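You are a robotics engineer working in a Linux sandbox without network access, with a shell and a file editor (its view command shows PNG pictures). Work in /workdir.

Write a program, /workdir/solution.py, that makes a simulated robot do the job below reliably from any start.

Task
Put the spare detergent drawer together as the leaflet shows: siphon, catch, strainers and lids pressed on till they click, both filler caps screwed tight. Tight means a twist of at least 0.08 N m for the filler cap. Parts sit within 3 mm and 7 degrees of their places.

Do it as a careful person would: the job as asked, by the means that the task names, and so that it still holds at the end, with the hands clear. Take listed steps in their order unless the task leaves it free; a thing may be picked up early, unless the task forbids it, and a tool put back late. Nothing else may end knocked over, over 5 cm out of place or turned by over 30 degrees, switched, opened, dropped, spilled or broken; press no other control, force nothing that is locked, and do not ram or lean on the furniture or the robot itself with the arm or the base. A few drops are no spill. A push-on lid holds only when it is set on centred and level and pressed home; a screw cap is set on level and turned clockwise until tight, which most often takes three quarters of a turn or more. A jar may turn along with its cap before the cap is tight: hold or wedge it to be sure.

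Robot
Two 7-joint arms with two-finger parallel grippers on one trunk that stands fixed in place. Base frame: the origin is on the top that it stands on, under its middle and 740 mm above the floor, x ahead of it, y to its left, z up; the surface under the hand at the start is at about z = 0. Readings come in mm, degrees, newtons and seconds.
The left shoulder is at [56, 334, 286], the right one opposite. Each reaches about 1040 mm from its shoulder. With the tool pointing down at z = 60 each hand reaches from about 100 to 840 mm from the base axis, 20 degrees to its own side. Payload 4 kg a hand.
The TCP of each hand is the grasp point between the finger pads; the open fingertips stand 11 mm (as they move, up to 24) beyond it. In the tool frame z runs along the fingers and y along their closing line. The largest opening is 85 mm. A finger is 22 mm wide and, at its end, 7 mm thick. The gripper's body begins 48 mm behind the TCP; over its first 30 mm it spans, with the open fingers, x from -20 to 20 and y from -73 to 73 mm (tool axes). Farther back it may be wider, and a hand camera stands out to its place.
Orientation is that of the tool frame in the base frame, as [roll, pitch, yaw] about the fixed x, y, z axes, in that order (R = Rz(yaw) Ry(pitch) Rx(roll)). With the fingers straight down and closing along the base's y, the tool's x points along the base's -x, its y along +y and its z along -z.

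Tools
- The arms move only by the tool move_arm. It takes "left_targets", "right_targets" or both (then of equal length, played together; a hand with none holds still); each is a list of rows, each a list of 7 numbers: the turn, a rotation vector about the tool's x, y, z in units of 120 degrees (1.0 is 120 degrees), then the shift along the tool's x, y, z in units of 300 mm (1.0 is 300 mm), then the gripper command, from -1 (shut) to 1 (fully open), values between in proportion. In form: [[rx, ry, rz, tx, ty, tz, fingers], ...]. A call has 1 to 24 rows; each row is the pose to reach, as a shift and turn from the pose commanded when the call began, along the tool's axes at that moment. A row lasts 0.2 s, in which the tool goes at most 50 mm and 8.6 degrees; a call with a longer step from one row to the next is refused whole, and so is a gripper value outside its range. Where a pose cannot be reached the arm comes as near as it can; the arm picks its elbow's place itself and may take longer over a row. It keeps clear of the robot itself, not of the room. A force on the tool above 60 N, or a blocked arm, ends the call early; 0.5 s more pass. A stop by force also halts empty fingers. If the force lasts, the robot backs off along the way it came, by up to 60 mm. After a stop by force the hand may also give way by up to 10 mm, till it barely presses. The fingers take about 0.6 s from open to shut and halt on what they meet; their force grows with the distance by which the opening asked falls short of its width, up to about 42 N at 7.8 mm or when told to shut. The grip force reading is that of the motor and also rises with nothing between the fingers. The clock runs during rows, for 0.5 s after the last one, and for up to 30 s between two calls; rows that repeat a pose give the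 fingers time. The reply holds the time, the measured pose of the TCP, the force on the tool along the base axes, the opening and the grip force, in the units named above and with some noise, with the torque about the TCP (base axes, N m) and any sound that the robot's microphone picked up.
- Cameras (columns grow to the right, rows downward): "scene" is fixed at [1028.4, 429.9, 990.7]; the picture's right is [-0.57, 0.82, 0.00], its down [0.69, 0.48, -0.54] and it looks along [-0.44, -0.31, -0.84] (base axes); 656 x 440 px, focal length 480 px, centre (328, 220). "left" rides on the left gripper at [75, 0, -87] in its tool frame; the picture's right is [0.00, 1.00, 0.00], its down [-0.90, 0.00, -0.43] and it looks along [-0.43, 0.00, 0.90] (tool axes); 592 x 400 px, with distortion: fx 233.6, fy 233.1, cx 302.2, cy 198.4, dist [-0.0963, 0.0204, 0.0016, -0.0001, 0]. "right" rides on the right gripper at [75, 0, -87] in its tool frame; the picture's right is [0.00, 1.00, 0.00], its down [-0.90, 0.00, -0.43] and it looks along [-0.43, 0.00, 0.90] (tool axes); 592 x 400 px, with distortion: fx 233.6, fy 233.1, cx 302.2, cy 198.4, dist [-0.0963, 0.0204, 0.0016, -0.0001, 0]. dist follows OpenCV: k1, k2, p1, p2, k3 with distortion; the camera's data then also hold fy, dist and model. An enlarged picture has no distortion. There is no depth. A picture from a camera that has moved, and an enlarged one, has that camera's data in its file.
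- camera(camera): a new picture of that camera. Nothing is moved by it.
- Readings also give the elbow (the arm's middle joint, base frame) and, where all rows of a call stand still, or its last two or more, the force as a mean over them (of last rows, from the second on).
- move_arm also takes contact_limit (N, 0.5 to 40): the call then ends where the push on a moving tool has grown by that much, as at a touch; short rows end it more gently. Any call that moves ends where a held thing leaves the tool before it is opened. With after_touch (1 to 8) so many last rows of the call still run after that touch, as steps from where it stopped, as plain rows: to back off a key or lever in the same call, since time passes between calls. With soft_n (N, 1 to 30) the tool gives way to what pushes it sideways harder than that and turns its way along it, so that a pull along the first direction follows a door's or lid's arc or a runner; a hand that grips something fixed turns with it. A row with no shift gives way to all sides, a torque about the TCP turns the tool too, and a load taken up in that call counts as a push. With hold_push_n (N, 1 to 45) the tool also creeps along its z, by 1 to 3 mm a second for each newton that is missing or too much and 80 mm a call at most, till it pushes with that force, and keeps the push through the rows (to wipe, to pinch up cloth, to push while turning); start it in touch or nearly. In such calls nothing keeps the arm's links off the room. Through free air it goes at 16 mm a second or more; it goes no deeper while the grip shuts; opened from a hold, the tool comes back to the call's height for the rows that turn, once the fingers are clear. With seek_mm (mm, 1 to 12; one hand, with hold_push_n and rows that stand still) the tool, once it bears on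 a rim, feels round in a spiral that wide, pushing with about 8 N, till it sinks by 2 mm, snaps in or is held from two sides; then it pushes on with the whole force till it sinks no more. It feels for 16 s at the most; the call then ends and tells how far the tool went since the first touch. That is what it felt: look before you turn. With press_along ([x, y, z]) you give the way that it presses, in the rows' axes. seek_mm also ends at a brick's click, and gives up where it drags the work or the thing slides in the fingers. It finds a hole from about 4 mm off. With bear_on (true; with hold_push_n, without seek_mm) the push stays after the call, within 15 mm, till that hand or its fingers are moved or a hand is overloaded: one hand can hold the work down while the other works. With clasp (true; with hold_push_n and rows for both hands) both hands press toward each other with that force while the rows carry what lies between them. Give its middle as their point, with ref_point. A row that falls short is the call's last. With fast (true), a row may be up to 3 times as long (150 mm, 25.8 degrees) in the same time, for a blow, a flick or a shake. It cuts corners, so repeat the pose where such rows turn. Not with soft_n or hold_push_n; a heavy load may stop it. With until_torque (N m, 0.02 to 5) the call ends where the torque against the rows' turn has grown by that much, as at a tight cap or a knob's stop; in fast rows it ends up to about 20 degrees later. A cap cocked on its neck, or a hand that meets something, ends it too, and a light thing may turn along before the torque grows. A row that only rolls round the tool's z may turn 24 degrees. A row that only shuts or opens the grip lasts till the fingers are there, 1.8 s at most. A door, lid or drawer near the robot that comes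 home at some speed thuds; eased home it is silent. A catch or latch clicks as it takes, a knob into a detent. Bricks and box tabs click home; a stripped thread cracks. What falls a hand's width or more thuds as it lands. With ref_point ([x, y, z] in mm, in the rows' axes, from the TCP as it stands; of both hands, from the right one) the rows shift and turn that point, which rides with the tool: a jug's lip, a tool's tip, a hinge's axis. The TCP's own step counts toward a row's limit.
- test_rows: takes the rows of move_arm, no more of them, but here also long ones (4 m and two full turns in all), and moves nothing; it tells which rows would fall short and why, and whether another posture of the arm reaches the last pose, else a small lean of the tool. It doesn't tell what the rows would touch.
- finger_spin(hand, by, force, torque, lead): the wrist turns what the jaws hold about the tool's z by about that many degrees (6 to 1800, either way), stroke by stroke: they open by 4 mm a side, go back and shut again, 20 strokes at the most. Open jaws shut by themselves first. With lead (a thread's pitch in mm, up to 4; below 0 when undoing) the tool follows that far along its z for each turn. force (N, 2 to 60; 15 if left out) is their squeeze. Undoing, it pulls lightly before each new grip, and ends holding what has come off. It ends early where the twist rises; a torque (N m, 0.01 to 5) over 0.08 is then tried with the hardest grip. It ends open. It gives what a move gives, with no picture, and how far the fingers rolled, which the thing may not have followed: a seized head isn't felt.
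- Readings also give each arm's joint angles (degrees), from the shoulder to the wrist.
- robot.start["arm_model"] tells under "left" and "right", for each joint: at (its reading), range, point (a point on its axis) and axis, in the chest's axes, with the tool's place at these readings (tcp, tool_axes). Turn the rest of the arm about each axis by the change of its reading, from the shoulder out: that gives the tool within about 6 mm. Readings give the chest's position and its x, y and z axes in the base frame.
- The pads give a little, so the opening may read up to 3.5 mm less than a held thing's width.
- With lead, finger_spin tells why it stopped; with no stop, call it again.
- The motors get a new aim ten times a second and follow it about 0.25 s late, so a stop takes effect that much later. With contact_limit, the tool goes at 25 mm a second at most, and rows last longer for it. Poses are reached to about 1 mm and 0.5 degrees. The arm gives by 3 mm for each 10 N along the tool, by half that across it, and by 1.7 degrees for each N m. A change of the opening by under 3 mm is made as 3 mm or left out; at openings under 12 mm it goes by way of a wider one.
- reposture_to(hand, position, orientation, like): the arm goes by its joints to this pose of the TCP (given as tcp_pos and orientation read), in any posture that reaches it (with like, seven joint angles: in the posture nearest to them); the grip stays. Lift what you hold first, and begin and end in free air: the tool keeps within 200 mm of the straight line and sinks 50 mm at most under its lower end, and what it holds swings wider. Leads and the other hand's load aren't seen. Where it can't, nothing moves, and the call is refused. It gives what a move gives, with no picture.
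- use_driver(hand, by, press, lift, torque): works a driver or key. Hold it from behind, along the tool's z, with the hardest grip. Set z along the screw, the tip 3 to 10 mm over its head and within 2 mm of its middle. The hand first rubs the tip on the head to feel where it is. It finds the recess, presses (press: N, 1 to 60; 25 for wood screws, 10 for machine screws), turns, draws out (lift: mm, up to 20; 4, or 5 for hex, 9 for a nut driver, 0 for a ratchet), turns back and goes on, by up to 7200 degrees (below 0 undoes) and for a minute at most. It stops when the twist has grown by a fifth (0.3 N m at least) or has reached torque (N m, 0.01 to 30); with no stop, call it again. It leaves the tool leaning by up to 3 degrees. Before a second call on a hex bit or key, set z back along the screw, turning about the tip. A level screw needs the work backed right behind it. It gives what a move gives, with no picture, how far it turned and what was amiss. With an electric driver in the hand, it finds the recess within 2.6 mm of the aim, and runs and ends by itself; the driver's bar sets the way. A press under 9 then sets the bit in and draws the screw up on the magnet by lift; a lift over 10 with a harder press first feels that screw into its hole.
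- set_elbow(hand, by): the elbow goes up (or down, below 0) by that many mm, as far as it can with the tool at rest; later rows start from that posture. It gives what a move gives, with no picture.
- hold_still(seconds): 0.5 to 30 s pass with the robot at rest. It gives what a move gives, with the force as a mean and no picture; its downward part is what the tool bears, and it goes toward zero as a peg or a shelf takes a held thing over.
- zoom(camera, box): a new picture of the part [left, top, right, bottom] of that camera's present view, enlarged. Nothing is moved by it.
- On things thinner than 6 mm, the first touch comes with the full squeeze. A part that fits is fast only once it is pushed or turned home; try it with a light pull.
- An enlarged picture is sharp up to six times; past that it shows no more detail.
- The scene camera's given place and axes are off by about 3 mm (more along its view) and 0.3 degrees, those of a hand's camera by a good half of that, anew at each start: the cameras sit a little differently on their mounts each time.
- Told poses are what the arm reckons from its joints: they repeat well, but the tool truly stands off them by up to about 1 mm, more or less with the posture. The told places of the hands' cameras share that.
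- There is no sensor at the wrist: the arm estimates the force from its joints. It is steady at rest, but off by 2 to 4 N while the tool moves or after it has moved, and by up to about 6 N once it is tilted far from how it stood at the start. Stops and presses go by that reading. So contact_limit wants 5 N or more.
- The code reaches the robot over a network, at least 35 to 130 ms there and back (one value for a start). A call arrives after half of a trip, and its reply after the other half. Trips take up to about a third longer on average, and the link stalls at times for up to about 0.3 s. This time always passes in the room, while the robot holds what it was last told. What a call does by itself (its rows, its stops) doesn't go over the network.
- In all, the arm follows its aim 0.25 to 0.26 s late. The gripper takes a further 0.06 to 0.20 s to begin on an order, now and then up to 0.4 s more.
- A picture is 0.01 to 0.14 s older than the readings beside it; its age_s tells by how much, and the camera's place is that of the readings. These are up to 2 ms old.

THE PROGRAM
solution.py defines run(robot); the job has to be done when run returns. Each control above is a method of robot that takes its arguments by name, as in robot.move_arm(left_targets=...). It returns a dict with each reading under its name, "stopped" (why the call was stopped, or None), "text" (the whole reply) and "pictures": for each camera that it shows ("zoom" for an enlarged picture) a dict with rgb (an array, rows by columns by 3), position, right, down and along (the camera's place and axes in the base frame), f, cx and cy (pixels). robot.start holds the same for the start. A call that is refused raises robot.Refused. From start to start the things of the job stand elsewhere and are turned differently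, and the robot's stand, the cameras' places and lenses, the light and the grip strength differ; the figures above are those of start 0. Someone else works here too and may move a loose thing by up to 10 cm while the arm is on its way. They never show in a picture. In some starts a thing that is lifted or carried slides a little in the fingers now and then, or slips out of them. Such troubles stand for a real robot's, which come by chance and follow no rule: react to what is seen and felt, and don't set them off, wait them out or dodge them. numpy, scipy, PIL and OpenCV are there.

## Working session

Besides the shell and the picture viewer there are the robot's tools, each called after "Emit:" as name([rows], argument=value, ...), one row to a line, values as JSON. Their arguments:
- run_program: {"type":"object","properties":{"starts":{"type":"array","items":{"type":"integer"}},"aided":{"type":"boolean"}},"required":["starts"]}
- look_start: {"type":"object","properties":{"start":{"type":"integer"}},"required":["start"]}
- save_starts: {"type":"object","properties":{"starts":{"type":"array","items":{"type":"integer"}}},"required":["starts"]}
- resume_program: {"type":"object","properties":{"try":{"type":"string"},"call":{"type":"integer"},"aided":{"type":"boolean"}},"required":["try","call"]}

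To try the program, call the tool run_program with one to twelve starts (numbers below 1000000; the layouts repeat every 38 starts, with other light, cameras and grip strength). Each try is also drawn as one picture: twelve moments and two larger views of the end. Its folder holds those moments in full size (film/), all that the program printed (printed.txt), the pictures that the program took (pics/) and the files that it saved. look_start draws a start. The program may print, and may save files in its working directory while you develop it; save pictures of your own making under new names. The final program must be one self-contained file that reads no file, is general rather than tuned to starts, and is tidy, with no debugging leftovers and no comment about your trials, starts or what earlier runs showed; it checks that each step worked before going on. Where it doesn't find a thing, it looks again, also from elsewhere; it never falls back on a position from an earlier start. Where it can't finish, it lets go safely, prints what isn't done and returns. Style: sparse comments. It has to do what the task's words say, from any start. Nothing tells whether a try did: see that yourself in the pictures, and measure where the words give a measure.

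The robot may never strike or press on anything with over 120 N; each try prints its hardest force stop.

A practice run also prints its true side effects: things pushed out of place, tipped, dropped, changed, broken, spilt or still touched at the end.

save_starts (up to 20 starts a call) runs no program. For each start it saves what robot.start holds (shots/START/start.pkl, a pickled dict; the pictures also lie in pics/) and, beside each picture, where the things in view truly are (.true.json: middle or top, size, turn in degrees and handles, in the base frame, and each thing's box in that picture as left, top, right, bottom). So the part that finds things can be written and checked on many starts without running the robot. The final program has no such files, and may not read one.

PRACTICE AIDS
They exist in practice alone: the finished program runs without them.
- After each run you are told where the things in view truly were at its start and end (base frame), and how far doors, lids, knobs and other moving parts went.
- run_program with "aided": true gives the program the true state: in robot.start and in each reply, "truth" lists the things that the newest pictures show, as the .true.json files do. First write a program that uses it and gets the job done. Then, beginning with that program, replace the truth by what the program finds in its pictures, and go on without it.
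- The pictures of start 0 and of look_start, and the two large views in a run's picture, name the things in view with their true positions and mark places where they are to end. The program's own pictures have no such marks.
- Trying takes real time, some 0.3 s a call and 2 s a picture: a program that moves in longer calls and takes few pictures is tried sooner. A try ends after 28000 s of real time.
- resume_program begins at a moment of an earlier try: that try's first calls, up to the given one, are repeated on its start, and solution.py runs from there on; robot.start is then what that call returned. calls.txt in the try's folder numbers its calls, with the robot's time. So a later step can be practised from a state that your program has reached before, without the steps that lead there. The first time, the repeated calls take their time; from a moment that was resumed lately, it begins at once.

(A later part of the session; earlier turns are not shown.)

View /tmp/m.png

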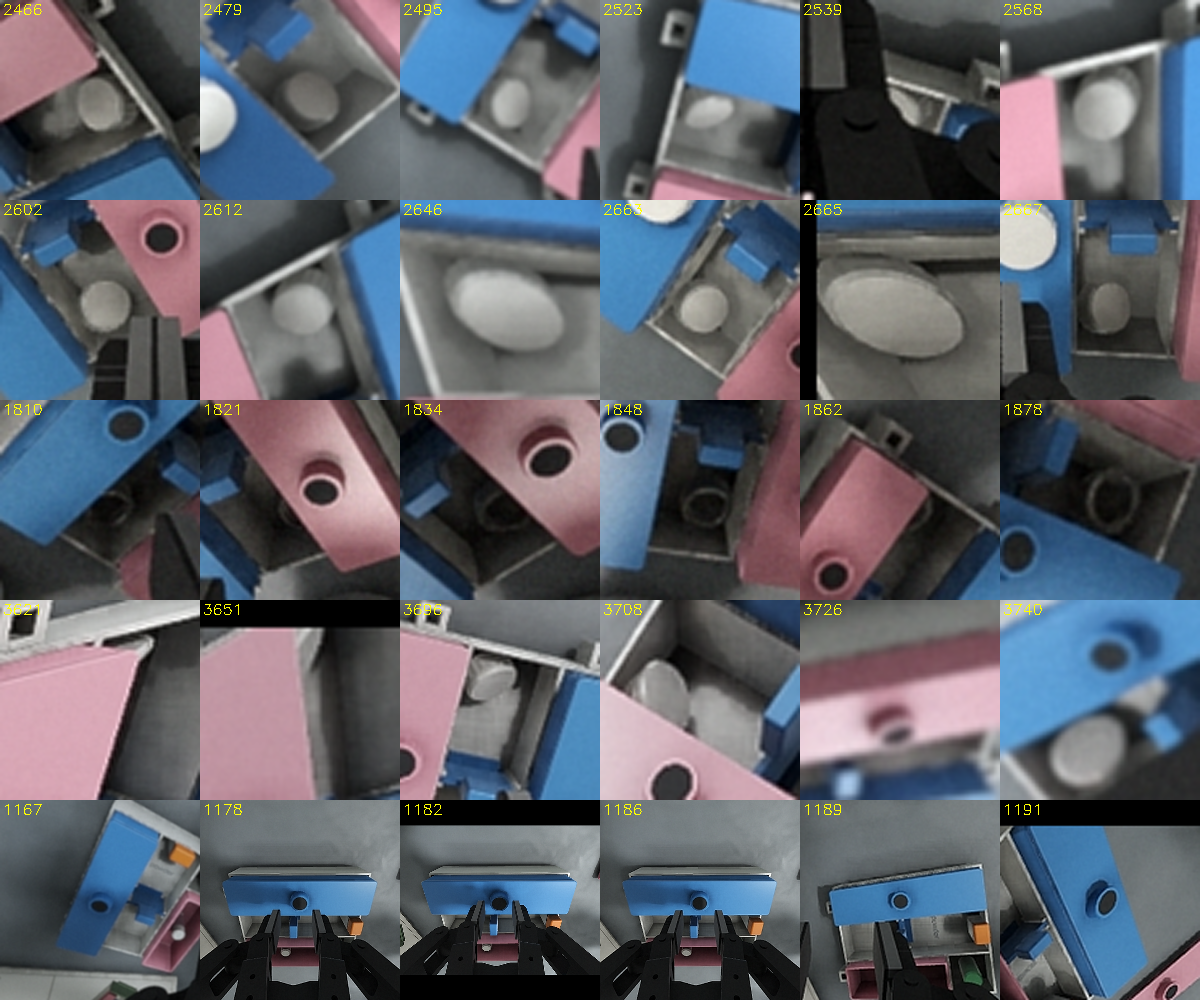

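```bash
cd /workdir && f(){ ./ep $1 $2 $3 130 | sed 's/  */ /g; s/strainer of the/str/g' | grep -v "recover\| search$" | head -$4; echo; }; f 053_start1 1162 2086 45; f 053_start17 1309 2310 35; f 053_start29 856 1858 35
```

```text
1162.4 DROP str detergent tank from [383.1 -26.2 122.7] by [-94.4 -51.7 17.7]
1165.6 TROUBLE the str detergent tank has slipped from the left hand
1169.7 scan left
1182.4 scan left
1198.0 scan right
1214.4 scan left
1229.3 scan left
1247.5 scan right
1263.9 scan right
1277.8 scan right
1290.8 scan left
1304.7 scan right
1317.2 scan right
1335.2 scan left strainer of:0.26
1347.1 scan left strainer of:LOST
1359.8 scan right
1378.3 scan left
1396.2 scan right
1396.2 TROUBLE not found: str detergent tank
1408.6 scan left
1424.0 scan left strainer of:0.20
1439.0 scan left
1452.1 scan left
1464.4 scan left
1477.6 scan right
1490.6 scan right
1503.3 scan left
1517.1 scan left
1534.1 scan right
1553.4 scan right
1573.0 scan right
1593.3 scan right
1602.9 scan right
1620.5 scan left
1639.9 scan right
1639.9 TROUBLE not found: str detergent tank
1650.1 scan right
1667.5 scan left
1682.1 scan right
1697.6 scan right
1713.4 scan left
1724.4 scan left
1739.0 scan right
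1748.8 scan right
1766.7 scan left

1309.9 DROP str detergent tank from [460.1 207.9 122.4] by [-9.8 0.4 27.6]
1312.5 TROUBLE the str detergent tank has slipped from the right hand
1316.7 scan right
1329.7 scan left
1342.4 scan right strainer of:0.21
1358.8 scan left
1370.6 scan right
1385.1 scan right
1397.7 scan left
1409.7 scan right strainer of:0.21
1430.0 scan left
1446.6 scan left
1462.6 scan right
1475.9 scan right
1490.8 scan left strainer of:0.25
1509.7 scan right strainer of:LOST
1524.6 scan right
1535.9 scan right
1535.9 TROUBLE not found: str detergent tank
1551.1 scan left
1565.8 scan left
1577.0 scan left
1585.2 scan right
1596.5 scan right
1609.5 scan right
1619.1 scan left
1630.9 scan left
1641.7 scan left
1650.1 scan right
1665.4 scan right
1675.0 scan right
1686.8 scan left
1699.6 scan left
1707.5 scan right
1717.4 scan left

 856.3 DROP str detergent tank from [300.2 333.6 121.4] by [-80.8 -91.5 15.7]
 859.6 TROUBLE the str detergent tank has slipped from the right hand
 862.4 scan right
 876.2 scan left
 889.0 scan right strainer of:0.23
 901.0 scan left
 913.7 scan left
 923.4 scan right strainer of:0.23
 938.0 scan right
 947.7 scan right strainer of:0.31
 959.7 scan right
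 963.1 scan right
 967.8 scan right
 973.9 scan right
 979.6 scan right
 983.4 scan right
 989.1 scan left strainer of:LOST
1002.5 scan left
1002.5 TROUBLE not found: str detergent tank
1011.7 scan right
1022.9 scan right strainer of:0.33
1037.0 scan left
1050.5 scan right strainer of:0.31
1067.4 scan left strainer of:0.28
1079.2 scan right strainer of:0.24
1092.1 scan right
1104.3 scan right
1113.0 scan left
1126.5 scan right
1145.1 scan left
1168.1 scan left
1187.0 scan left
1193.7 scan left
1210.9 scan right
1221.7 scan left
```

```bash
cd /workdir && f(){ ./ep $1 $2 $3 140 | sed 's/  */ /g; s/strainer of the/str/g' | grep -v "recover\| search$" | head -$4; echo; }; f 053_start21 62 400 45; f 053_start25 55 500 35; f 053_start29 2255 2600 35
```

```text
 62.3 DROP powder flap from [276.1 -20.5 129.7] by [63.2 3.1 36.5]
 65.1 TROUBLE the powder flap has slipped from the left hand
 74.0 scan right powder flap:0.70
 74.0 #92 get_out powder flap tray
 74.0 #92 pour tray cost 22 left
 74.0 #92 take tray cost 22 left
 97.7 fit8 low s=0.67 w=0.47 d=[-4. -0.5 -0.1]
 102.7 #104 pour tray cost 17 left
 102.7 REFUSED reposture_to it found no way there; nothing moved
 102.7 TROUBLE reposture_to was refused: it found no way there; nothing moved
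 125.1 TROUBLE the left hand did not arrive: out of reach
 127.8 #111 pour tray cost 18 left
 138.0 TROUBLE the left hand did not arrive: out of reach
 140.5 #117 pour tray cost 19 left
 150.9 TROUBLE the left hand did not arrive: out of reach
 153.4 #123 pour tray cost 20 left
 163.0 TROUBLE the left hand did not arrive: out of reach
 165.6 #129 pour tray cost 21 left
 175.3 TROUBLE the left hand did not arrive: out of reach
 178.5 #135 pour tray cost 22 left
 187.2 TROUBLE the left hand did not arrive: out of reach
 189.7 #141 pour tray cost 23 left
 198.7 TROUBLE the left hand did not arrive: out of reach
 201.2 #147 pour tray cost 24 left
 211.0 TROUBLE the left hand did not arrive: out of reach
 213.5 #153 pour tray cost 26 left
 223.3 TROUBLE the left hand did not arrive: out of reach
 225.8 #159 pour tray cost 27 left
 235.4 TROUBLE the left hand did not arrive: out of reach
 238.1 #165 pour tray cost 28 left
 247.7 TROUBLE the left hand did not arrive: out of reach
 250.9 #171 pour tray cost 29 left
 260.7 TROUBLE the left hand did not arrive: out of reach
 263.2 #177 pour tray cost 30 left
 272.7 TROUBLE the left hand did not arrive: out of reach
 279.8 scan right
 282.8 TROUBLE the right hand has no free way
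 287.8 scan right
 293.4 scan right
 298.1 scan right
 301.4 TROUBLE the right hand has no free way
 305.5 scan right
 310.8 scan right
 316.3 scan right
 320.4 scan right

 55.6 DROP powder flap from [321.7 1.2 129.8] by [-42.7 13.7 4.3]
 58.1 TROUBLE the powder flap has slipped from the left hand
 60.7 scan left
 69.8 scan left powder flap:0.22
 79.7 scan left
 83.1 scan right
 90.2 scan left
 99.7 scan right
 106.2 scan left
 115.2 scan left
 122.5 scan left
 131.6 scan right
 138.9 scan left
 145.0 scan right powder flap:0.23
 160.8 scan right powder flap:LOST
 174.1 scan right
 183.1 scan left
 190.1 scan right powder flap:0.33
 190.1 LIES powder flap [312.1 -59.4 47.7] tilt 85 TRUE ([312.0, -60.0, 44.0], 157, [3.0, 84.0])
 190.1 #195 take powder flap cost 29 left
 209.5 scan left powder flap:LOST
 229.6 scan right
 238.1 scan right
 242.6 scan right
 247.9 scan right
 254.5 scan right
 264.6 scan right
 273.9 scan right
 287.4 scan left
 292.3 scan left
 299.1 scan right
 306.3 scan right powder flap:0.30
 321.7 scan right powder flap:LOST
 341.8 scan right
 349.4 scan right

2255.1 #2144 pour tray cost 20 left
2255.1 #2144 take tray cost 20 left
2275.4 fit143 low s=0.79 w=0.64 d=[ 0.6 -0.6 -0.1]
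2280.2 #2156 pour tray cost 16 left
2286.5 TROUBLE the left hand has no free way
2287.9 #2160 pour tray cost 16 left
2293.1 TROUBLE the left hand has no free way
2294.4 #2164 pour tray cost 16 left
2299.1 TROUBLE the left hand has no free way
2300.5 #2168 pour tray cost 16 left
2305.1 TROUBLE the left hand has no free way
2306.5 #2172 pour tray cost 16 left
2310.9 TROUBLE the left hand has no free way
2312.3 #2176 pour tray cost 16 left
2316.7 TROUBLE the left hand has no free way
2318.1 #2180 pour tray cost 16 left
2322.4 TROUBLE the left hand has no free way
2323.8 #2184 pour tray cost 16 left
2328.1 TROUBLE the left hand has no free way
2329.4 #2188 pour tray cost 16 left
2333.9 TROUBLE the left hand has no free way
2335.3 #2192 pour tray cost 16 left
2339.6 TROUBLE the left hand has no free way
2340.9 #2196 pour tray cost 16 left
2345.5 TROUBLE the left hand has no free way
2346.9 #2200 pour tray cost 16 left
2351.2 TROUBLE the left hand has no free way
2352.6 #2204 pour tray cost 16 left
2356.8 TROUBLE the left hand has no free way
2358.2 #2208 take powder flap cost 5 left
2363.9 scan left powder flap:LOST
2366.7 scan right
2378.4 TROUBLE the right hand has no free way
2383.8 scan right
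2394.5 scan right
```

```bash
cd /workdir && export OPENBLAS_NUM_THREADS=1; cat > /tmp/t1.py <<'E'
exec(open('/workdir/dev/replay.py').read())
for R,s,a,b in (('053_start5',1164,1165,1240),('053_start13',None,0,0)):
    R='/workdir/runs/'+R
    if s is None:
        L=[l for l in open(R+'/log.txt') if 1384<float(l.split()[0].replace('[','') or 0)<1520] if False else None
        s=min(int(f[-8:-4]) for f in glob.glob(R+'/state*.pkl') if int(f[-8:-4])>=int(os.popen(f"awk '$1>1386 && /search/' {R}/log.txt | head -1 | grep -o '#[0-9]*'").read()[1:])); a,b=s,s+70
    job=state(f'{R}/state{s:04d}.pkl'); p=[p for p in job.parts if p.name=='detergent lid'][0]; p.tumbled=True
    for g in groups(R,a,b)[:12]:
        hand=which(job,R,g[0]); views=rig(job,R,g,hand,30); T=shifted(p.home,2*Z); v=hand.look(around(p.shape,T,10))
        f=job.rated(p,job.measure(p,[v],spread((2,2,.3),(.2,.2,1)),T),[v]); i=job.identify(p,[v],T)
        n=len(job.guesses(p,views[0],None)) if views[0].f<300 else -1
        print(g[0],len(g),'true: s %.2f w %.2f | ident s %.2f w %.2f z %.1f tilt %.0f'%(f.score,f.worth,i.score,i.worth,apply(i.T,p.shape.middle)[2],tilt_of(i.T)),'guesses',n,'rev',job.is_reversed(p,f,[v]))
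for R,s in (('053_start21',104),('053_start29',2156)):
    job=state(f'/workdir/runs/{R}/state{s:04d}.pkl'); v=job.tray; hand=v.base
    leg,lip=Planner(job.room,v).pouring(pose(p=(280,0,0)) if s==104 else pose(p=(288,268,0))); axis=unit(np.cross(leg.target[:3,2],Z))
    def tool(less,height): return twisted(leg.target,np.r_[height*Z,np.radians(less)*axis],lip)@leg.give.turn[0]@inverse(v.local)
    for less,h in ((60,128),(60,20),(30,10),(0,0)):
        q,ok=hand.arm.follow(leg.give.q[0],tool(less,h),6); b=hand.body(q)
        print(R,lip,less,h,ok,hand.arm.room(q),b.gap(job.room.obstacles()),job.room.wall_gap(b),lowest(b),job.room.postures(hand,tool(less,h)[None])[0])
E
python3 /tmp/t1.py; cat src/d_arm.py
```

```text
1167 8 true: s 0.68 w 0.45 | ident s 0.73 w 0.48 z 71.4 tilt 0 guesses 1 rev False
1178 2 true: s 0.57 w 0.35 | ident s 0.48 w 0.23 z 67.3 tilt 0 guesses 0 rev False
1182 1 true: s 0.54 w 0.21 | ident s 0.39 w 0.09 z 67.3 tilt 0 guesses -1 rev False
1186 2 true: s 0.58 w 0.42 | ident s 0.49 w 0.25 z 67.3 tilt 0 guesses 0 rev False
1189 1 true: s 0.73 w 0.67 | ident s 0.71 w 0.64 z 67.3 tilt 0 guesses 0 rev False
1191 1 true: s 0.55 w 0.16 | ident s 0.64 w -0.01 z 67.3 tilt 0 guesses 0 rev False
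1193 1 true: s 0.57 w 0.45 | ident s 0.63 w 0.59 z 79.5 tilt 12 guesses 0 rev False
1196 1 true: s 0.45 w 0.24 | ident s 0.52 w 0.25 z 67.3 tilt 0 guesses 0 rev False
1199 1 true: s 0.44 w 0.03 | ident s 0.52 w 0.01 z 67.3 tilt 0 guesses 0 rev False
1201 1 true: s 0.63 w 0.48 | ident s 0.60 w 0.39 z 67.3 tilt 0 guesses 0 rev False
1203 1 true: s 0.00 w 0.00 | ident s 0.00 w 0.00 z 67.3 tilt 0 guesses 0 rev False
1206 1 true: s 0.00 w 0.00 | ident s 0.00 w 0.00 z 67.3 tilt 0 guesses 0 rev False
1125 1 true: s 0.60 w 0.30 | ident s 0.63 w 0.30 z 67.2 tilt 0 guesses 0 rev False
1127 1 true: s 0.57 w 0.17 | ident s 0.49 w 0.45 z 75.8 tilt 167 guesses 0 rev False
1129 1 true: s 0.61 w 0.24 | ident s 0.61 w 0.12 z 67.3 tilt 0 guesses 13 rev False
1131 1 true: s 0.53 w 0.41 | ident s 0.50 w 0.35 z 67.3 tilt 0 guesses 0 rev False
1133 1 true: s 0.56 w 0.34 | ident s 0.58 w 0.58 z 73.3 tilt 27 guesses 17 rev False
1135 1 true: s 0.63 w 0.59 | ident s 0.60 w 0.58 z 67.3 tilt 0 guesses 0 rev False
1137 1 true: s 0.72 w 0.54 | ident s 0.66 w 0.50 z 67.3 tilt 0 guesses 0 rev False
1139 1 true: s 0.58 w 0.32 | ident s 0.59 w 0.24 z 67.0 tilt 0 guesses 16 rev False
1141 1 true: s 0.58 w 0.08 | ident s 0.51 w 0.00 z 17.8 tilt 0 guesses 0 rev False
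1143 1 true: s 0.57 w 0.57 | ident s 0.72 w 0.72 z 79.2 tilt 4 guesses 0 rev False
1145 1 true: s 0.63 w 0.03 | ident s 0.86 w 0.12 z 62.3 tilt 38 guesses 0 rev False
1147 1 true: s 0.46 w 0.07 | ident s 0.71 w 0.32 z 81.3 tilt 19 guesses 0 rev False
053_start21 [140. -60.  30.] 60 128 [ True] [40.7] [15.4] [224.] [137.] [0.9]
053_start21 [140. -60.  30.] 60 20 [ True] [30.4] [-16.1] [245.7] [29.] [0.9]
053_start21 [140. -60.  30.] 30 10 [ True] [40.9] [14.] [245.4] [38.4] [0.7]
053_start21 [140. -60.  30.] 0 0 [ True] [25.7] [12.1] [163.1] [14.1] [0.8]
053_start29 [ 120. -180.   30.] 60 128 [ True] [45.2] [-19.9] [181.8] [137.] [0.9]
053_start29 [ 120. -180.   30.] 60 20 [ True] [51.1] [-6.] [181.8] [29.] [0.9]
053_start29 [ 120. -180.   30.] 30 10 [ True] [44.1] [11.2] [89.1] [38.4] [0.7]
053_start29 [ 120. -180.   30.] 0 0 [ True] [22.4] [4.6] [15.2] [14.9] [1.3]


# ---------------------------------------------------------------- arm kinematics

def spin(axis, radians):
    return Rotation.from_rotvec(np.asarray(radians)[..., None] * axis).as_matrix()


def wrap(degrees):
    return (degrees + 180) % 360 - 180


class Arm:
    """Batch kinematics of one arm, from the model that the robot gives."""

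    def __init__(self, model, chest):
        points, axes = apply(chest, model['point']), unit(np.array(model['axis']) @ chest[:3, :3].T)
        tool = chest @ pose(Rotation.from_matrix(np.array(model['tool_axes']).T).as_matrix(), model['tcp'])
        for j, reading in enumerate(model['at']):
            undo = twisted(np.eye(4), np.r_[0, 0, 0, -np.radians(reading) * axes[j]], points[j])
            points[j + 1:], axes[j + 1:] = apply(undo, points[j + 1:]), axes[j + 1:] @ undo[:3, :3].T
            tool = undo @ tool
        self.points, self.axes, self.tool = points, axes, tool
        self.limits = np.array(model['range'], float)
        self.shoulder = np.r_[points[0, :2], points[1, 2]]
        self.upper, self.fore, self.hand = np.diff([points[1, 2], points[3, 2], points[5, 2], tool[2, 3]])
        self.sense = np.sign(axes.sum(1))

    def forward(self, q):
        """Joint points, joint axes and tool poses for rows of joint angles."""
        q = np.radians(np.atleast_2d(q))
        R, p = np.tile(np.eye(3), (len(q), 1, 1)), np.zeros((len(q), 3))
        points, axes = [], []
        for j in range(7):
            points.append(R @ self.points[j] + p)
            axes.append(R @ self.axes[j])
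            R = R @ spin(self.axes[j], q[:, j])
            p = points[-1] - R @ self.points[j]
        T = np.tile(np.eye(4), (len(q), 1, 1))
        T[:, :3, :3], T[:, :3, 3] = R @ self.tool[:3, :3], R @ self.tool[:3, 3] + p
        return np.stack(points, 1), np.stack(axes, 1), T

    def follow(self, q, T, rounds=4):
        """Joint angles near q that reach the poses T, and whether they do."""
        q = np.array(np.atleast_2d(q), float)
        for k in range(rounds + 1):
            points, axes, now = self.forward(q)
            swing = Rotation.from_matrix(T[..., :3, :3] @ np.swapaxes(now[:, :3, :3], 1, 2)).as_rotvec()
            error = np.c_[(T[..., :3, 3] - now[:, :3, 3]) / 400, swing]
            if k < rounds:
                J = np.concatenate([np.cross(axes, now[:, None, :3, 3] - points) / 400, axes], 2)
                pull = np.linalg.solve(np.swapaxes(J, 1, 2) @ J + 1e-4 * np.eye(6), error[..., None])
                q += np.clip(np.degrees((J @ pull)[..., 0]), -20, 20)
        return q, np.abs(error).max(1) < 0.003

    def postures(self, T, swivel):
        """Elbow-up joint angles for tool poses, the elbow swung aside by swivel degrees."""
        reach = T[:, :3, 3] - self.hand * T[:, :3, 2] - self.shoulder
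        d = np.clip(np.linalg.norm(reach, axis=1), self.upper - self.fore + 1, self.upper + self.fore - 1)
        u = unit(reach)
        up = unit(Z - u * u[:, 2:])
        swivel = np.radians(swivel)[:, None]
        side = np.cos(swivel) * up + np.sin(swivel) * np.cross(u, up)
        lift = np.arccos((self.upper ** 2 + d * d - self.fore ** 2) / (2 * self.upper * d))[:, None]
        bend = np.arccos((d * d - self.upper ** 2 - self.fore ** 2) / (2 * self.upper * self.fore))
        z, x = np.cos(lift) * u + np.sin(lift) * side, np.sin(lift) * u - np.cos(lift) * side
        upper = np.stack([x, np.cross(z, x), z], 2)
        wrist = np.swapaxes(upper @ spin(Y, bend), 1, 2) @ T[:, :3, :3] @ self.tool[:3, :3].T

        def euler(R):
            return np.c_[np.arctan2(R[:, 1, 2], R[:, 0, 2]), np.arccos(np.clip(R[:, 2, 2], -1, 1)),
                         np.arctan2(R[:, 2, 1], -R[:, 2, 0])]

        return wrap(np.degrees(np.c_[euler(upper), bend, euler(wrist)]) * self.sense)

    def links(self, q):
        """Balls round the arm's links, and the tool poses."""
        points, _, T = self.forward(q)
        shoulder, elbow, wrist = points[:, 1], points[:, 3], points[:, 5]
        centres = ([shoulder + t * (elbow - shoulder) for t in np.linspace(0.35, 1, 6)]
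                   + [elbow + t * (wrist - elbow) for t in np.linspace(1 / 6, 1, 6)]
                   + [wrist + d * T[:, :3, 2] for d in (45, 90)])
        return balls(np.stack(centres, 1), [62] * 6 + [54] * 6 + [48] * 2), T

    def room(self, q):
        """Degrees left to the nearest joint limit."""
        return np.minimum(q - self.limits[:, 0], self.limits[:, 1] - q).min(-1)
```

```bash
cd /workdir && export OPENBLAS_NUM_THREADS=1; python3 - <<'E'
import sys; sys.path.insert(0,'dev')
from sub import *
between('src/f_plan.py','    def pouring(self, stood):',None,'''    def pouring(self, stood):
        """A leg to a free spot, the tool poses that tip a vessel over one end there, and the spot."""
        room, shape = self.room, self.part.shape
        spots = np.roll(list(self.free_spots(room.obstacles() + shape.boxes.at(stood), 60, 8)), -self.failures, 0)
        for spot, pitch, end in itertools.product(spots, (140, 125), (shape.low[1], shape.high[1])):
            tipping = np.array([pose(turn(X, np.sign(end) * (less - pitch)), height * Z)
                                for less, height in ((60, TRAVEL + 60), (60, 50), (30, 40), (0, 30))])
            ways = [pose(turn(Z, yaw), spot) @ tipping @ pose(p=(0, -end, -shape.high[2])) for yaw in range(0, 360, 20)]
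            legs = [(self.carry(way[-1], 86), way) for way in ways if self.has_room(way)]
            for leg, way in sorted((pair for pair in legs if pair[0]), key=lambda pair: pair[0].cost):
                give, i = leg.give, leg.index
                tools = way @ give.turn[i] @ give.grasps.poses[i]
                q, reached = give.hand.arm.follow(np.tile(give.q[i], (len(way), 1)), tools, 8)
                body = give.hand.arm.links(q)[0] + gripper_boxes(give.grasps.widths[i]).at(tools)
                if reached.all() and np.minimum(body.gap(room.obstacles(self.part)), room.wall_gap(body)).min() > 8:
                    return leg, tools, spot
        raise Trouble(f'the {self.part.name} cannot be emptied')
''')
sub('src/f_plan.py',"gap(self.room.obstacles(self.part))[0] > gap","gap(self.room.obstacles(self.part)).min() > gap",
"self.room, self.part = room, part\n","self.room, self.part, self.failures = room, part, failures\n")
between('src/i_job.py','    def get_out(self','    def next_part','''    def get_out(self, part, vessel):
        """Get a part out of a tank or the tray that it has fallen into."""
        for thing in self.parts:
            if thing.base is vessel and thing.joint == 'loose':
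                self.put_aside(thing)
        seated, stood = vessel.fast, vessel.T

        def put_back(_, planner):
            leg = planner.has_room(stood, 0) and planner.carry(stood)
            self.set_down(vessel, leg or planner.next_leg(by_table=True))

        part.forget()
        part.looks, part.hideouts = 0, [other for other in part.hideouts if other is not vessel]
        vessel.fast, vessel.content = False, part
        self.persist(vessel, lambda _, planner: self.pour(vessel, *planner.pouring(stood)), lambda: not vessel.content)
        if not seated:
            with contextlib.suppress(Trouble):
                self.find_again(part)
            self.persist(vessel, put_back, lambda: not vessel.carried)

    def pour(self, vessel, leg, tools, spot):
        if not vessel.carried:
            return self.take(vessel, leg)
        hand = vessel.base
        self.travel(hand, tools[0], leg.give.q[0], tools[-1])
        for tool in tools[1:]:
            hand.approach(tool)
        for height in (15, 0, 15, 0, 15, 0):
            hand.move(shifted(tools[-1], height * Z))
        hand.move(shifted(tools[-1], 30 * Z), 3)
        vessel.content.last_seen, vessel.content = spot, None
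        self.rise(hand)

''')
sub('src/i_job.py',"""        part.mishaps += 1
        for hand""","""        part.mishaps += 1
        if part.gripped is not None and not part.known:
            part.gripped, part.looks, part.hideouts = None, 0, self.hideouts(part)
        for hand""",
"""    def recover(self, part):""",'''    def hideouts(self, part):
        """The open vessels that a small part may have fallen into, the likeliest first."""
        shut = [lid.parent for lid in self.parts if lid.fast and not lid.kind.is_small]
        vessels = [self.tray] + [t for t in self.parts if t.kind.is_vessel and t.fast and t not in shut]
        near = [t for t in vessels if part.kind.is_small and t.known and t.distance(part.last_seen) < 60]
        return sorted(near, key=lambda t: t.distance(part.last_seen) + 20 * (t is self.tray))

    def recover(self, part):''',
"""                if not part.known:
                    self.find_again(part, failures)
                step(part""","""                if not part.known and part.looks > 15 and part.hideouts:
                    self.get_out(part, part.hideouts[0])
                    continue
                if not part.known:
                    self.find_again(part, failures)
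                step(part""")
sub('src/b_parts.py',"""        self.zones, self.is_vessel = zones, is_vessel
""","""        self.zones, self.is_vessel, self.is_small = zones, is_vessel, shape.reach < 60
""",
"""        self.glimpses = []  # views of it since it last moved, each with the place where it was seen
""","""        self.glimpses = []  # views of it since it last moved, each with the place where it was seen
        self.looks, self.hideouts = 0, []  # since it fell: how often it was looked for, and what it may lie in
""",
"""    def encloses(self, point):
        inside = apply(inverse(self.T), point)
        return (self.shape.low < inside).all() and (inside < self.shape.high).all()
""",'''    def distance(self, point):
        """How far a point lies from the thing, seen from above."""
        local = apply(inverse(self.T), point)
        return np.linalg.norm((local - np.clip(local, self.shape.low, self.shape.high))[:2])

    def encloses(self, point):
        local = apply(inverse(self.T), point)
        return (self.shape.low < local).all() and (local < self.shape.high).all()
''')
sub('src/h_sight.py',"t.kind.is_vessel and t.known and thing.shape.reach < 60)","t.kind.is_vessel and t.known and thing.kind.is_small)",
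"([t for t in things if t.shape.reach > 60], [t for t in things if t.shape.reach <= 60])","([t for t in things if t.kind.is_small == small] for small in (False, True))",
"50 if thing.shape.reach <= 60 else 110","50 if thing.kind.is_small else 110",
"""                thing.forget()
            mask =""","""                thing.forget()
                thing.looks += 1
            mask =""")
E
awk 'length>120{print FILENAME": "FNR}' src/*.py; cat dev/lib.py | head -20
cat > /tmp/t1.py <<'E'
exec(open('/workdir/dev/replay.py').read())
for R,s in (('053_start21',104),('053_start29',2156),('053_start21',92),('053_start29',2144),('053_start9',698),('053_start13',528),('053_start13',982),('053_start9',1650)):
    job=state(f'/workdir/runs/{R}/state{s:04d}.pkl'); v=[t for t in job.things if t.content or t.kind.is_vessel and t.carried]; v=v[0] if v else job.tray if s not in(698,528,982) else job.parts[3+(s==982)]
    for f in (0,1):
        t0=time.process_time()
        try: leg,tools,spot=Planner(job.room,v,f).pouring(v.T if not v.carried else pose(p=(280,0,0)) if s==104 else pose(p=(288,268,0))); print(R,v.name,spot,leg.cost,leg.take.hand.name,'%.1fs'%(time.process_time()-t0))
        except Trouble as e: print(R,e,time.process_time()-t0)
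for R,s in (('053_start9',2683),('053_start13',1958),('053_start17',3806)):
    job=state(f'/workdir/runs/{R}/state{s:04d}.pkl')
    for t in job.parts[3:5]:
        P=Planner(job.room,t); print(R,t.name,[o.cost.min() for o in P.takes],P.can_seat(),[o.cost.min() for o in P.seats.values()])
E
python3 /tmp/t1.py
```

```text
import glob,json,pickle,sys,time,os
os.chdir('/workdir'); sys.path.insert(0,'/workdir')
SRC=''.join(open(f).read() for f in sorted(glob.glob(os.environ.get('SRC','src')+'/*.py')))
open('/tmp/all.py','w').write(SRC); exec(compile(SRC,'/tmp/all.py','exec'))
exec(open('dev/truth.py').read())
from ortho import load
from mont import mont
from lay import things as truth_of
np.set_printoptions(precision=2,suppress=True,linewidth=170)
def draw(view,items,sc=1,gam=.7,others=()):
    im=(255*(np.clip(view.rgb,0,255)/255)**gam).astype(np.uint8)[:,:,::-1].copy()
    im=cv2.resize(im,None,fx=sc,fy=sc,interpolation=cv2.INTER_CUBIC)
    for shape,T in items:
        at,al,out,ln,rim=shape.edges_from(apply(inverse(T),view.eye)); at=apply(T,at)
        if not len(at): continue
        s=view.sees(at,others); px=(view.project(at[s])+.5)*sc-.5
        for (u,v),r in zip(px,rim[s]): cv2.circle(im,(int(u*16),int(v*16)),12,(0,0,255) if r else (0,255,255),-1,cv2.LINE_AA,4)
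    return im
053_start21 tray [420. 160.   0.] 14.714723738814337 left 1.4s
053_start21 tray [420. 160.   0.] 14.714723738814337 left 0.8s
  TROUBLE the tray cannot be emptied
053_start29 the tray cannot be emptied 2.3953129300000002
  TROUBLE the tray cannot be emptied
053_start29 the tray cannot be emptied 1.9768821689999996
053_start21 tray [ 160. -160.    0.] 19.01276275659826 right 1.4s
053_start21 tray [ 160. -160.    0.] 19.5073603313469 right 0.7s
  TROUBLE the tray cannot be emptied
053_start29 the tray cannot be emptied 2.5499823300000006
  TROUBLE the tray cannot be emptied
053_start29 the tray cannot be emptied 2.1856420090000004
053_start9 detergent tank [140.  60.   0.] 18.565938349356053 right 3.2s
053_start9 detergent tank [ 120. -140.    0.] 18.914442513809668 left 3.5s
053_start13 detergent tank [ 120. -140.    0.] 18.315221461537853 left 3.6s
053_start13 detergent tank [280.  40.   0.] 19.001200501624226 left 4.2s
053_start13 softener tank [ 120. -140.    0.] 19.119587775410245 left 4.0s
053_start13 softener tank [260. 100.   0.] 19.781788919936602 left 4.1s
053_start9 tray [ 340. -260.    0.] 18.412950679646976 left 2.4s
053_start9 tray [ 340. -260.    0.] 18.735777930391436 left 1.6s
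053_start9 detergent tank [np.float64(13.301158481039897), np.float64(13.977659436562588)] False [np.float64(inf), np.float64(inf)]
053_start9 softener tank [np.float64(11.618533463585162), np.float64(11.730263318865763)] False [np.float64(inf), np.float64(inf)]
053_start13 detergent tank [np.float64(2.8289144855205124), np.float64(4.966991308523806)] True [np.float64(2.00186755644625), np.float64(3.787687386881382)]
053_start13 softener tank [np.float64(12.417049456745907), np.float64(11.692302613493162)] False [np.float64(inf), np.float64(inf)]
053_start17 detergent tank [np.float64(11.778123756615006), np.float64(11.701114514867994)] False [np.float64(inf), np.float64(inf)]
053_start17 softener tank [np.float64(11.75805271271963), np.float64(11.585140482109498)] False [np.float64(inf), np.float64(inf)]
```

```bash
cd /workdir && export OPENBLAS_NUM_THREADS=1; python3 - <<'E'
import sys; sys.path.insert(0,'dev')
from sub import *
sub('src/f_plan.py',"""        obstacles, slack = room.obstacles(thing), 0 if""","""        lids = [t for t in room.things if t.base is thing and not t.kind.is_small]
        obstacles, slack = room.obstacles(thing, *lids), 0 if""",
"""        for spot, pitch, end in itertools.product(spots, (140, 125), (shape.low[1], shape.high[1])):
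            tipping = np.array([pose(turn(X, np.sign(end) * (less - pitch)), height * Z)
                                for less, height in ((60, TRAVEL + 60), (60, 50), (30, 40), (0, 30))])""",
"""        for low, spot, pitch, end in itertools.product((30, 75), spots, (140, 125), (shape.low[1], shape.high[1])):
            tipping = np.array([pose(turn(X, np.sign(end) * (less - pitch)), height * Z)
                                for less, height in ((60, TRAVEL + 60), (60, low + 20), (30, low + 10), (0, low))])""")
E
awk 'length>120{print FILENAME": "FNR}' src/*.py; python3 /tmp/t1.py
```

```text
053_start21 tray [420. 160.   0.] 14.714723738814337 left 1.4s
053_start21 tray [420. 160.   0.] 14.714723738814337 left 0.8s
053_start29 tray [140. -20.   0.] 16.95129258420336 left 2.5s
053_start29 tray [340. -60.   0.] 14.672885566816015 left 2.1s
053_start21 tray [ 160. -160.    0.] 19.01276275659826 right 1.4s
053_start21 tray [ 160. -160.    0.] 19.5073603313469 right 0.7s
053_start29 tray [140. -20.   0.] 21.42741039881933 left 2.8s
053_start29 tray [340. -60.   0.] 19.84647015432248 left 2.5s
053_start9 detergent tank [140.  60.   0.] 18.565938349356053 right 3.2s
053_start9 detergent tank [ 120. -140.    0.] 18.914442513809668 left 3.5s
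053_start13 detergent tank [ 120. -140.    0.] 18.315221461537853 left 3.5s
053_start13 detergent tank [280.  40.   0.] 19.001200501624226 left 3.9s
053_start13 softener tank [ 120. -140.    0.] 19.119587775410245 left 3.8s
053_start13 softener tank [260. 100.   0.] 19.781788919936602 left 3.9s
053_start9 tray [ 340. -260.    0.] 18.412950679646976 left 2.2s
053_start9 tray [ 340. -260.    0.] 18.735777930391436 left 1.5s
053_start9 detergent tank [np.float64(4.147932039859206), np.float64(4.63897614400787)] True [np.float64(2.130887469222621), np.float64(4.932866094219321)]
053_start9 softener tank [np.float64(2.2268352632571293), np.float64(2.33856511853773)] True [np.float64(0.8985230050515631), np.float64(1.0106644504165374)]
053_start13 detergent tank [np.float64(2.8289144855205124), np.float64(4.966991308523806)] True [np.float64(2.00186755644625), np.float64(3.787687386881382)]
053_start13 softener tank [np.float64(3.0253512564178675), np.float64(2.300604413165089)] True [np.float64(2.3355543373991705), np.float64(0.986657150003142)]
053_start17 detergent tank [np.float64(2.3864255562867935), np.float64(2.3094163145397806)] True [np.float64(1.0588879992827893), np.float64(0.9334888323129306)]
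053_start17 softener tank [np.float64(2.366354512391486), np.float64(2.1934422817813526)] True [np.float64(1.0504340039919469), np.float64(0.869757958373798)]
```

```bash
cd /workdir && export OPENBLAS_NUM_THREADS=1; python3 - <<'E'
import sys; sys.path.insert(0,'dev')
from sub import *
sub('src/i_job.py',"""        self.persist(vessel, lambda _, planner: self.pour(vessel, *planner.pouring(stood)), lambda: not vessel.content)
        if not seated:
            with contextlib.suppress(Trouble):
                self.find_again(part)
            self.persist""","""        with contextlib.suppress(Trouble):
            self.persist(vessel, empty, lambda: vessel.content is None)
            if not seated:
                self.find_again(part)
        if not seated:
            self.persist""",
"""        def put_back(_, planner):""","""        def empty(_, planner):
            self.pour(vessel, *planner.pouring(stood))

        def put_back(_, planner):""")
s=open('dev/e21.py').read()
s=s.replace("if p not in _DROPPED and _rng.uniform()<_P:","if p not in _DROPPED and self.parts.index(p) in _WHICH:").replace("_P=1.0","_WHICH=[_rng.choice([0,0,1,2]),_rng.choice([5,6]),_rng.choice([9,10])]").replace("normal(0,35,2)","normal(0,18,2)").replace("_LIM=1000","_LIM=1900")
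open('dev/e22.py','w').write(s)
E
python3 dev/build.py dev/spy.py dev/e20.py dev/e22.py
```

```text
(no output)
```

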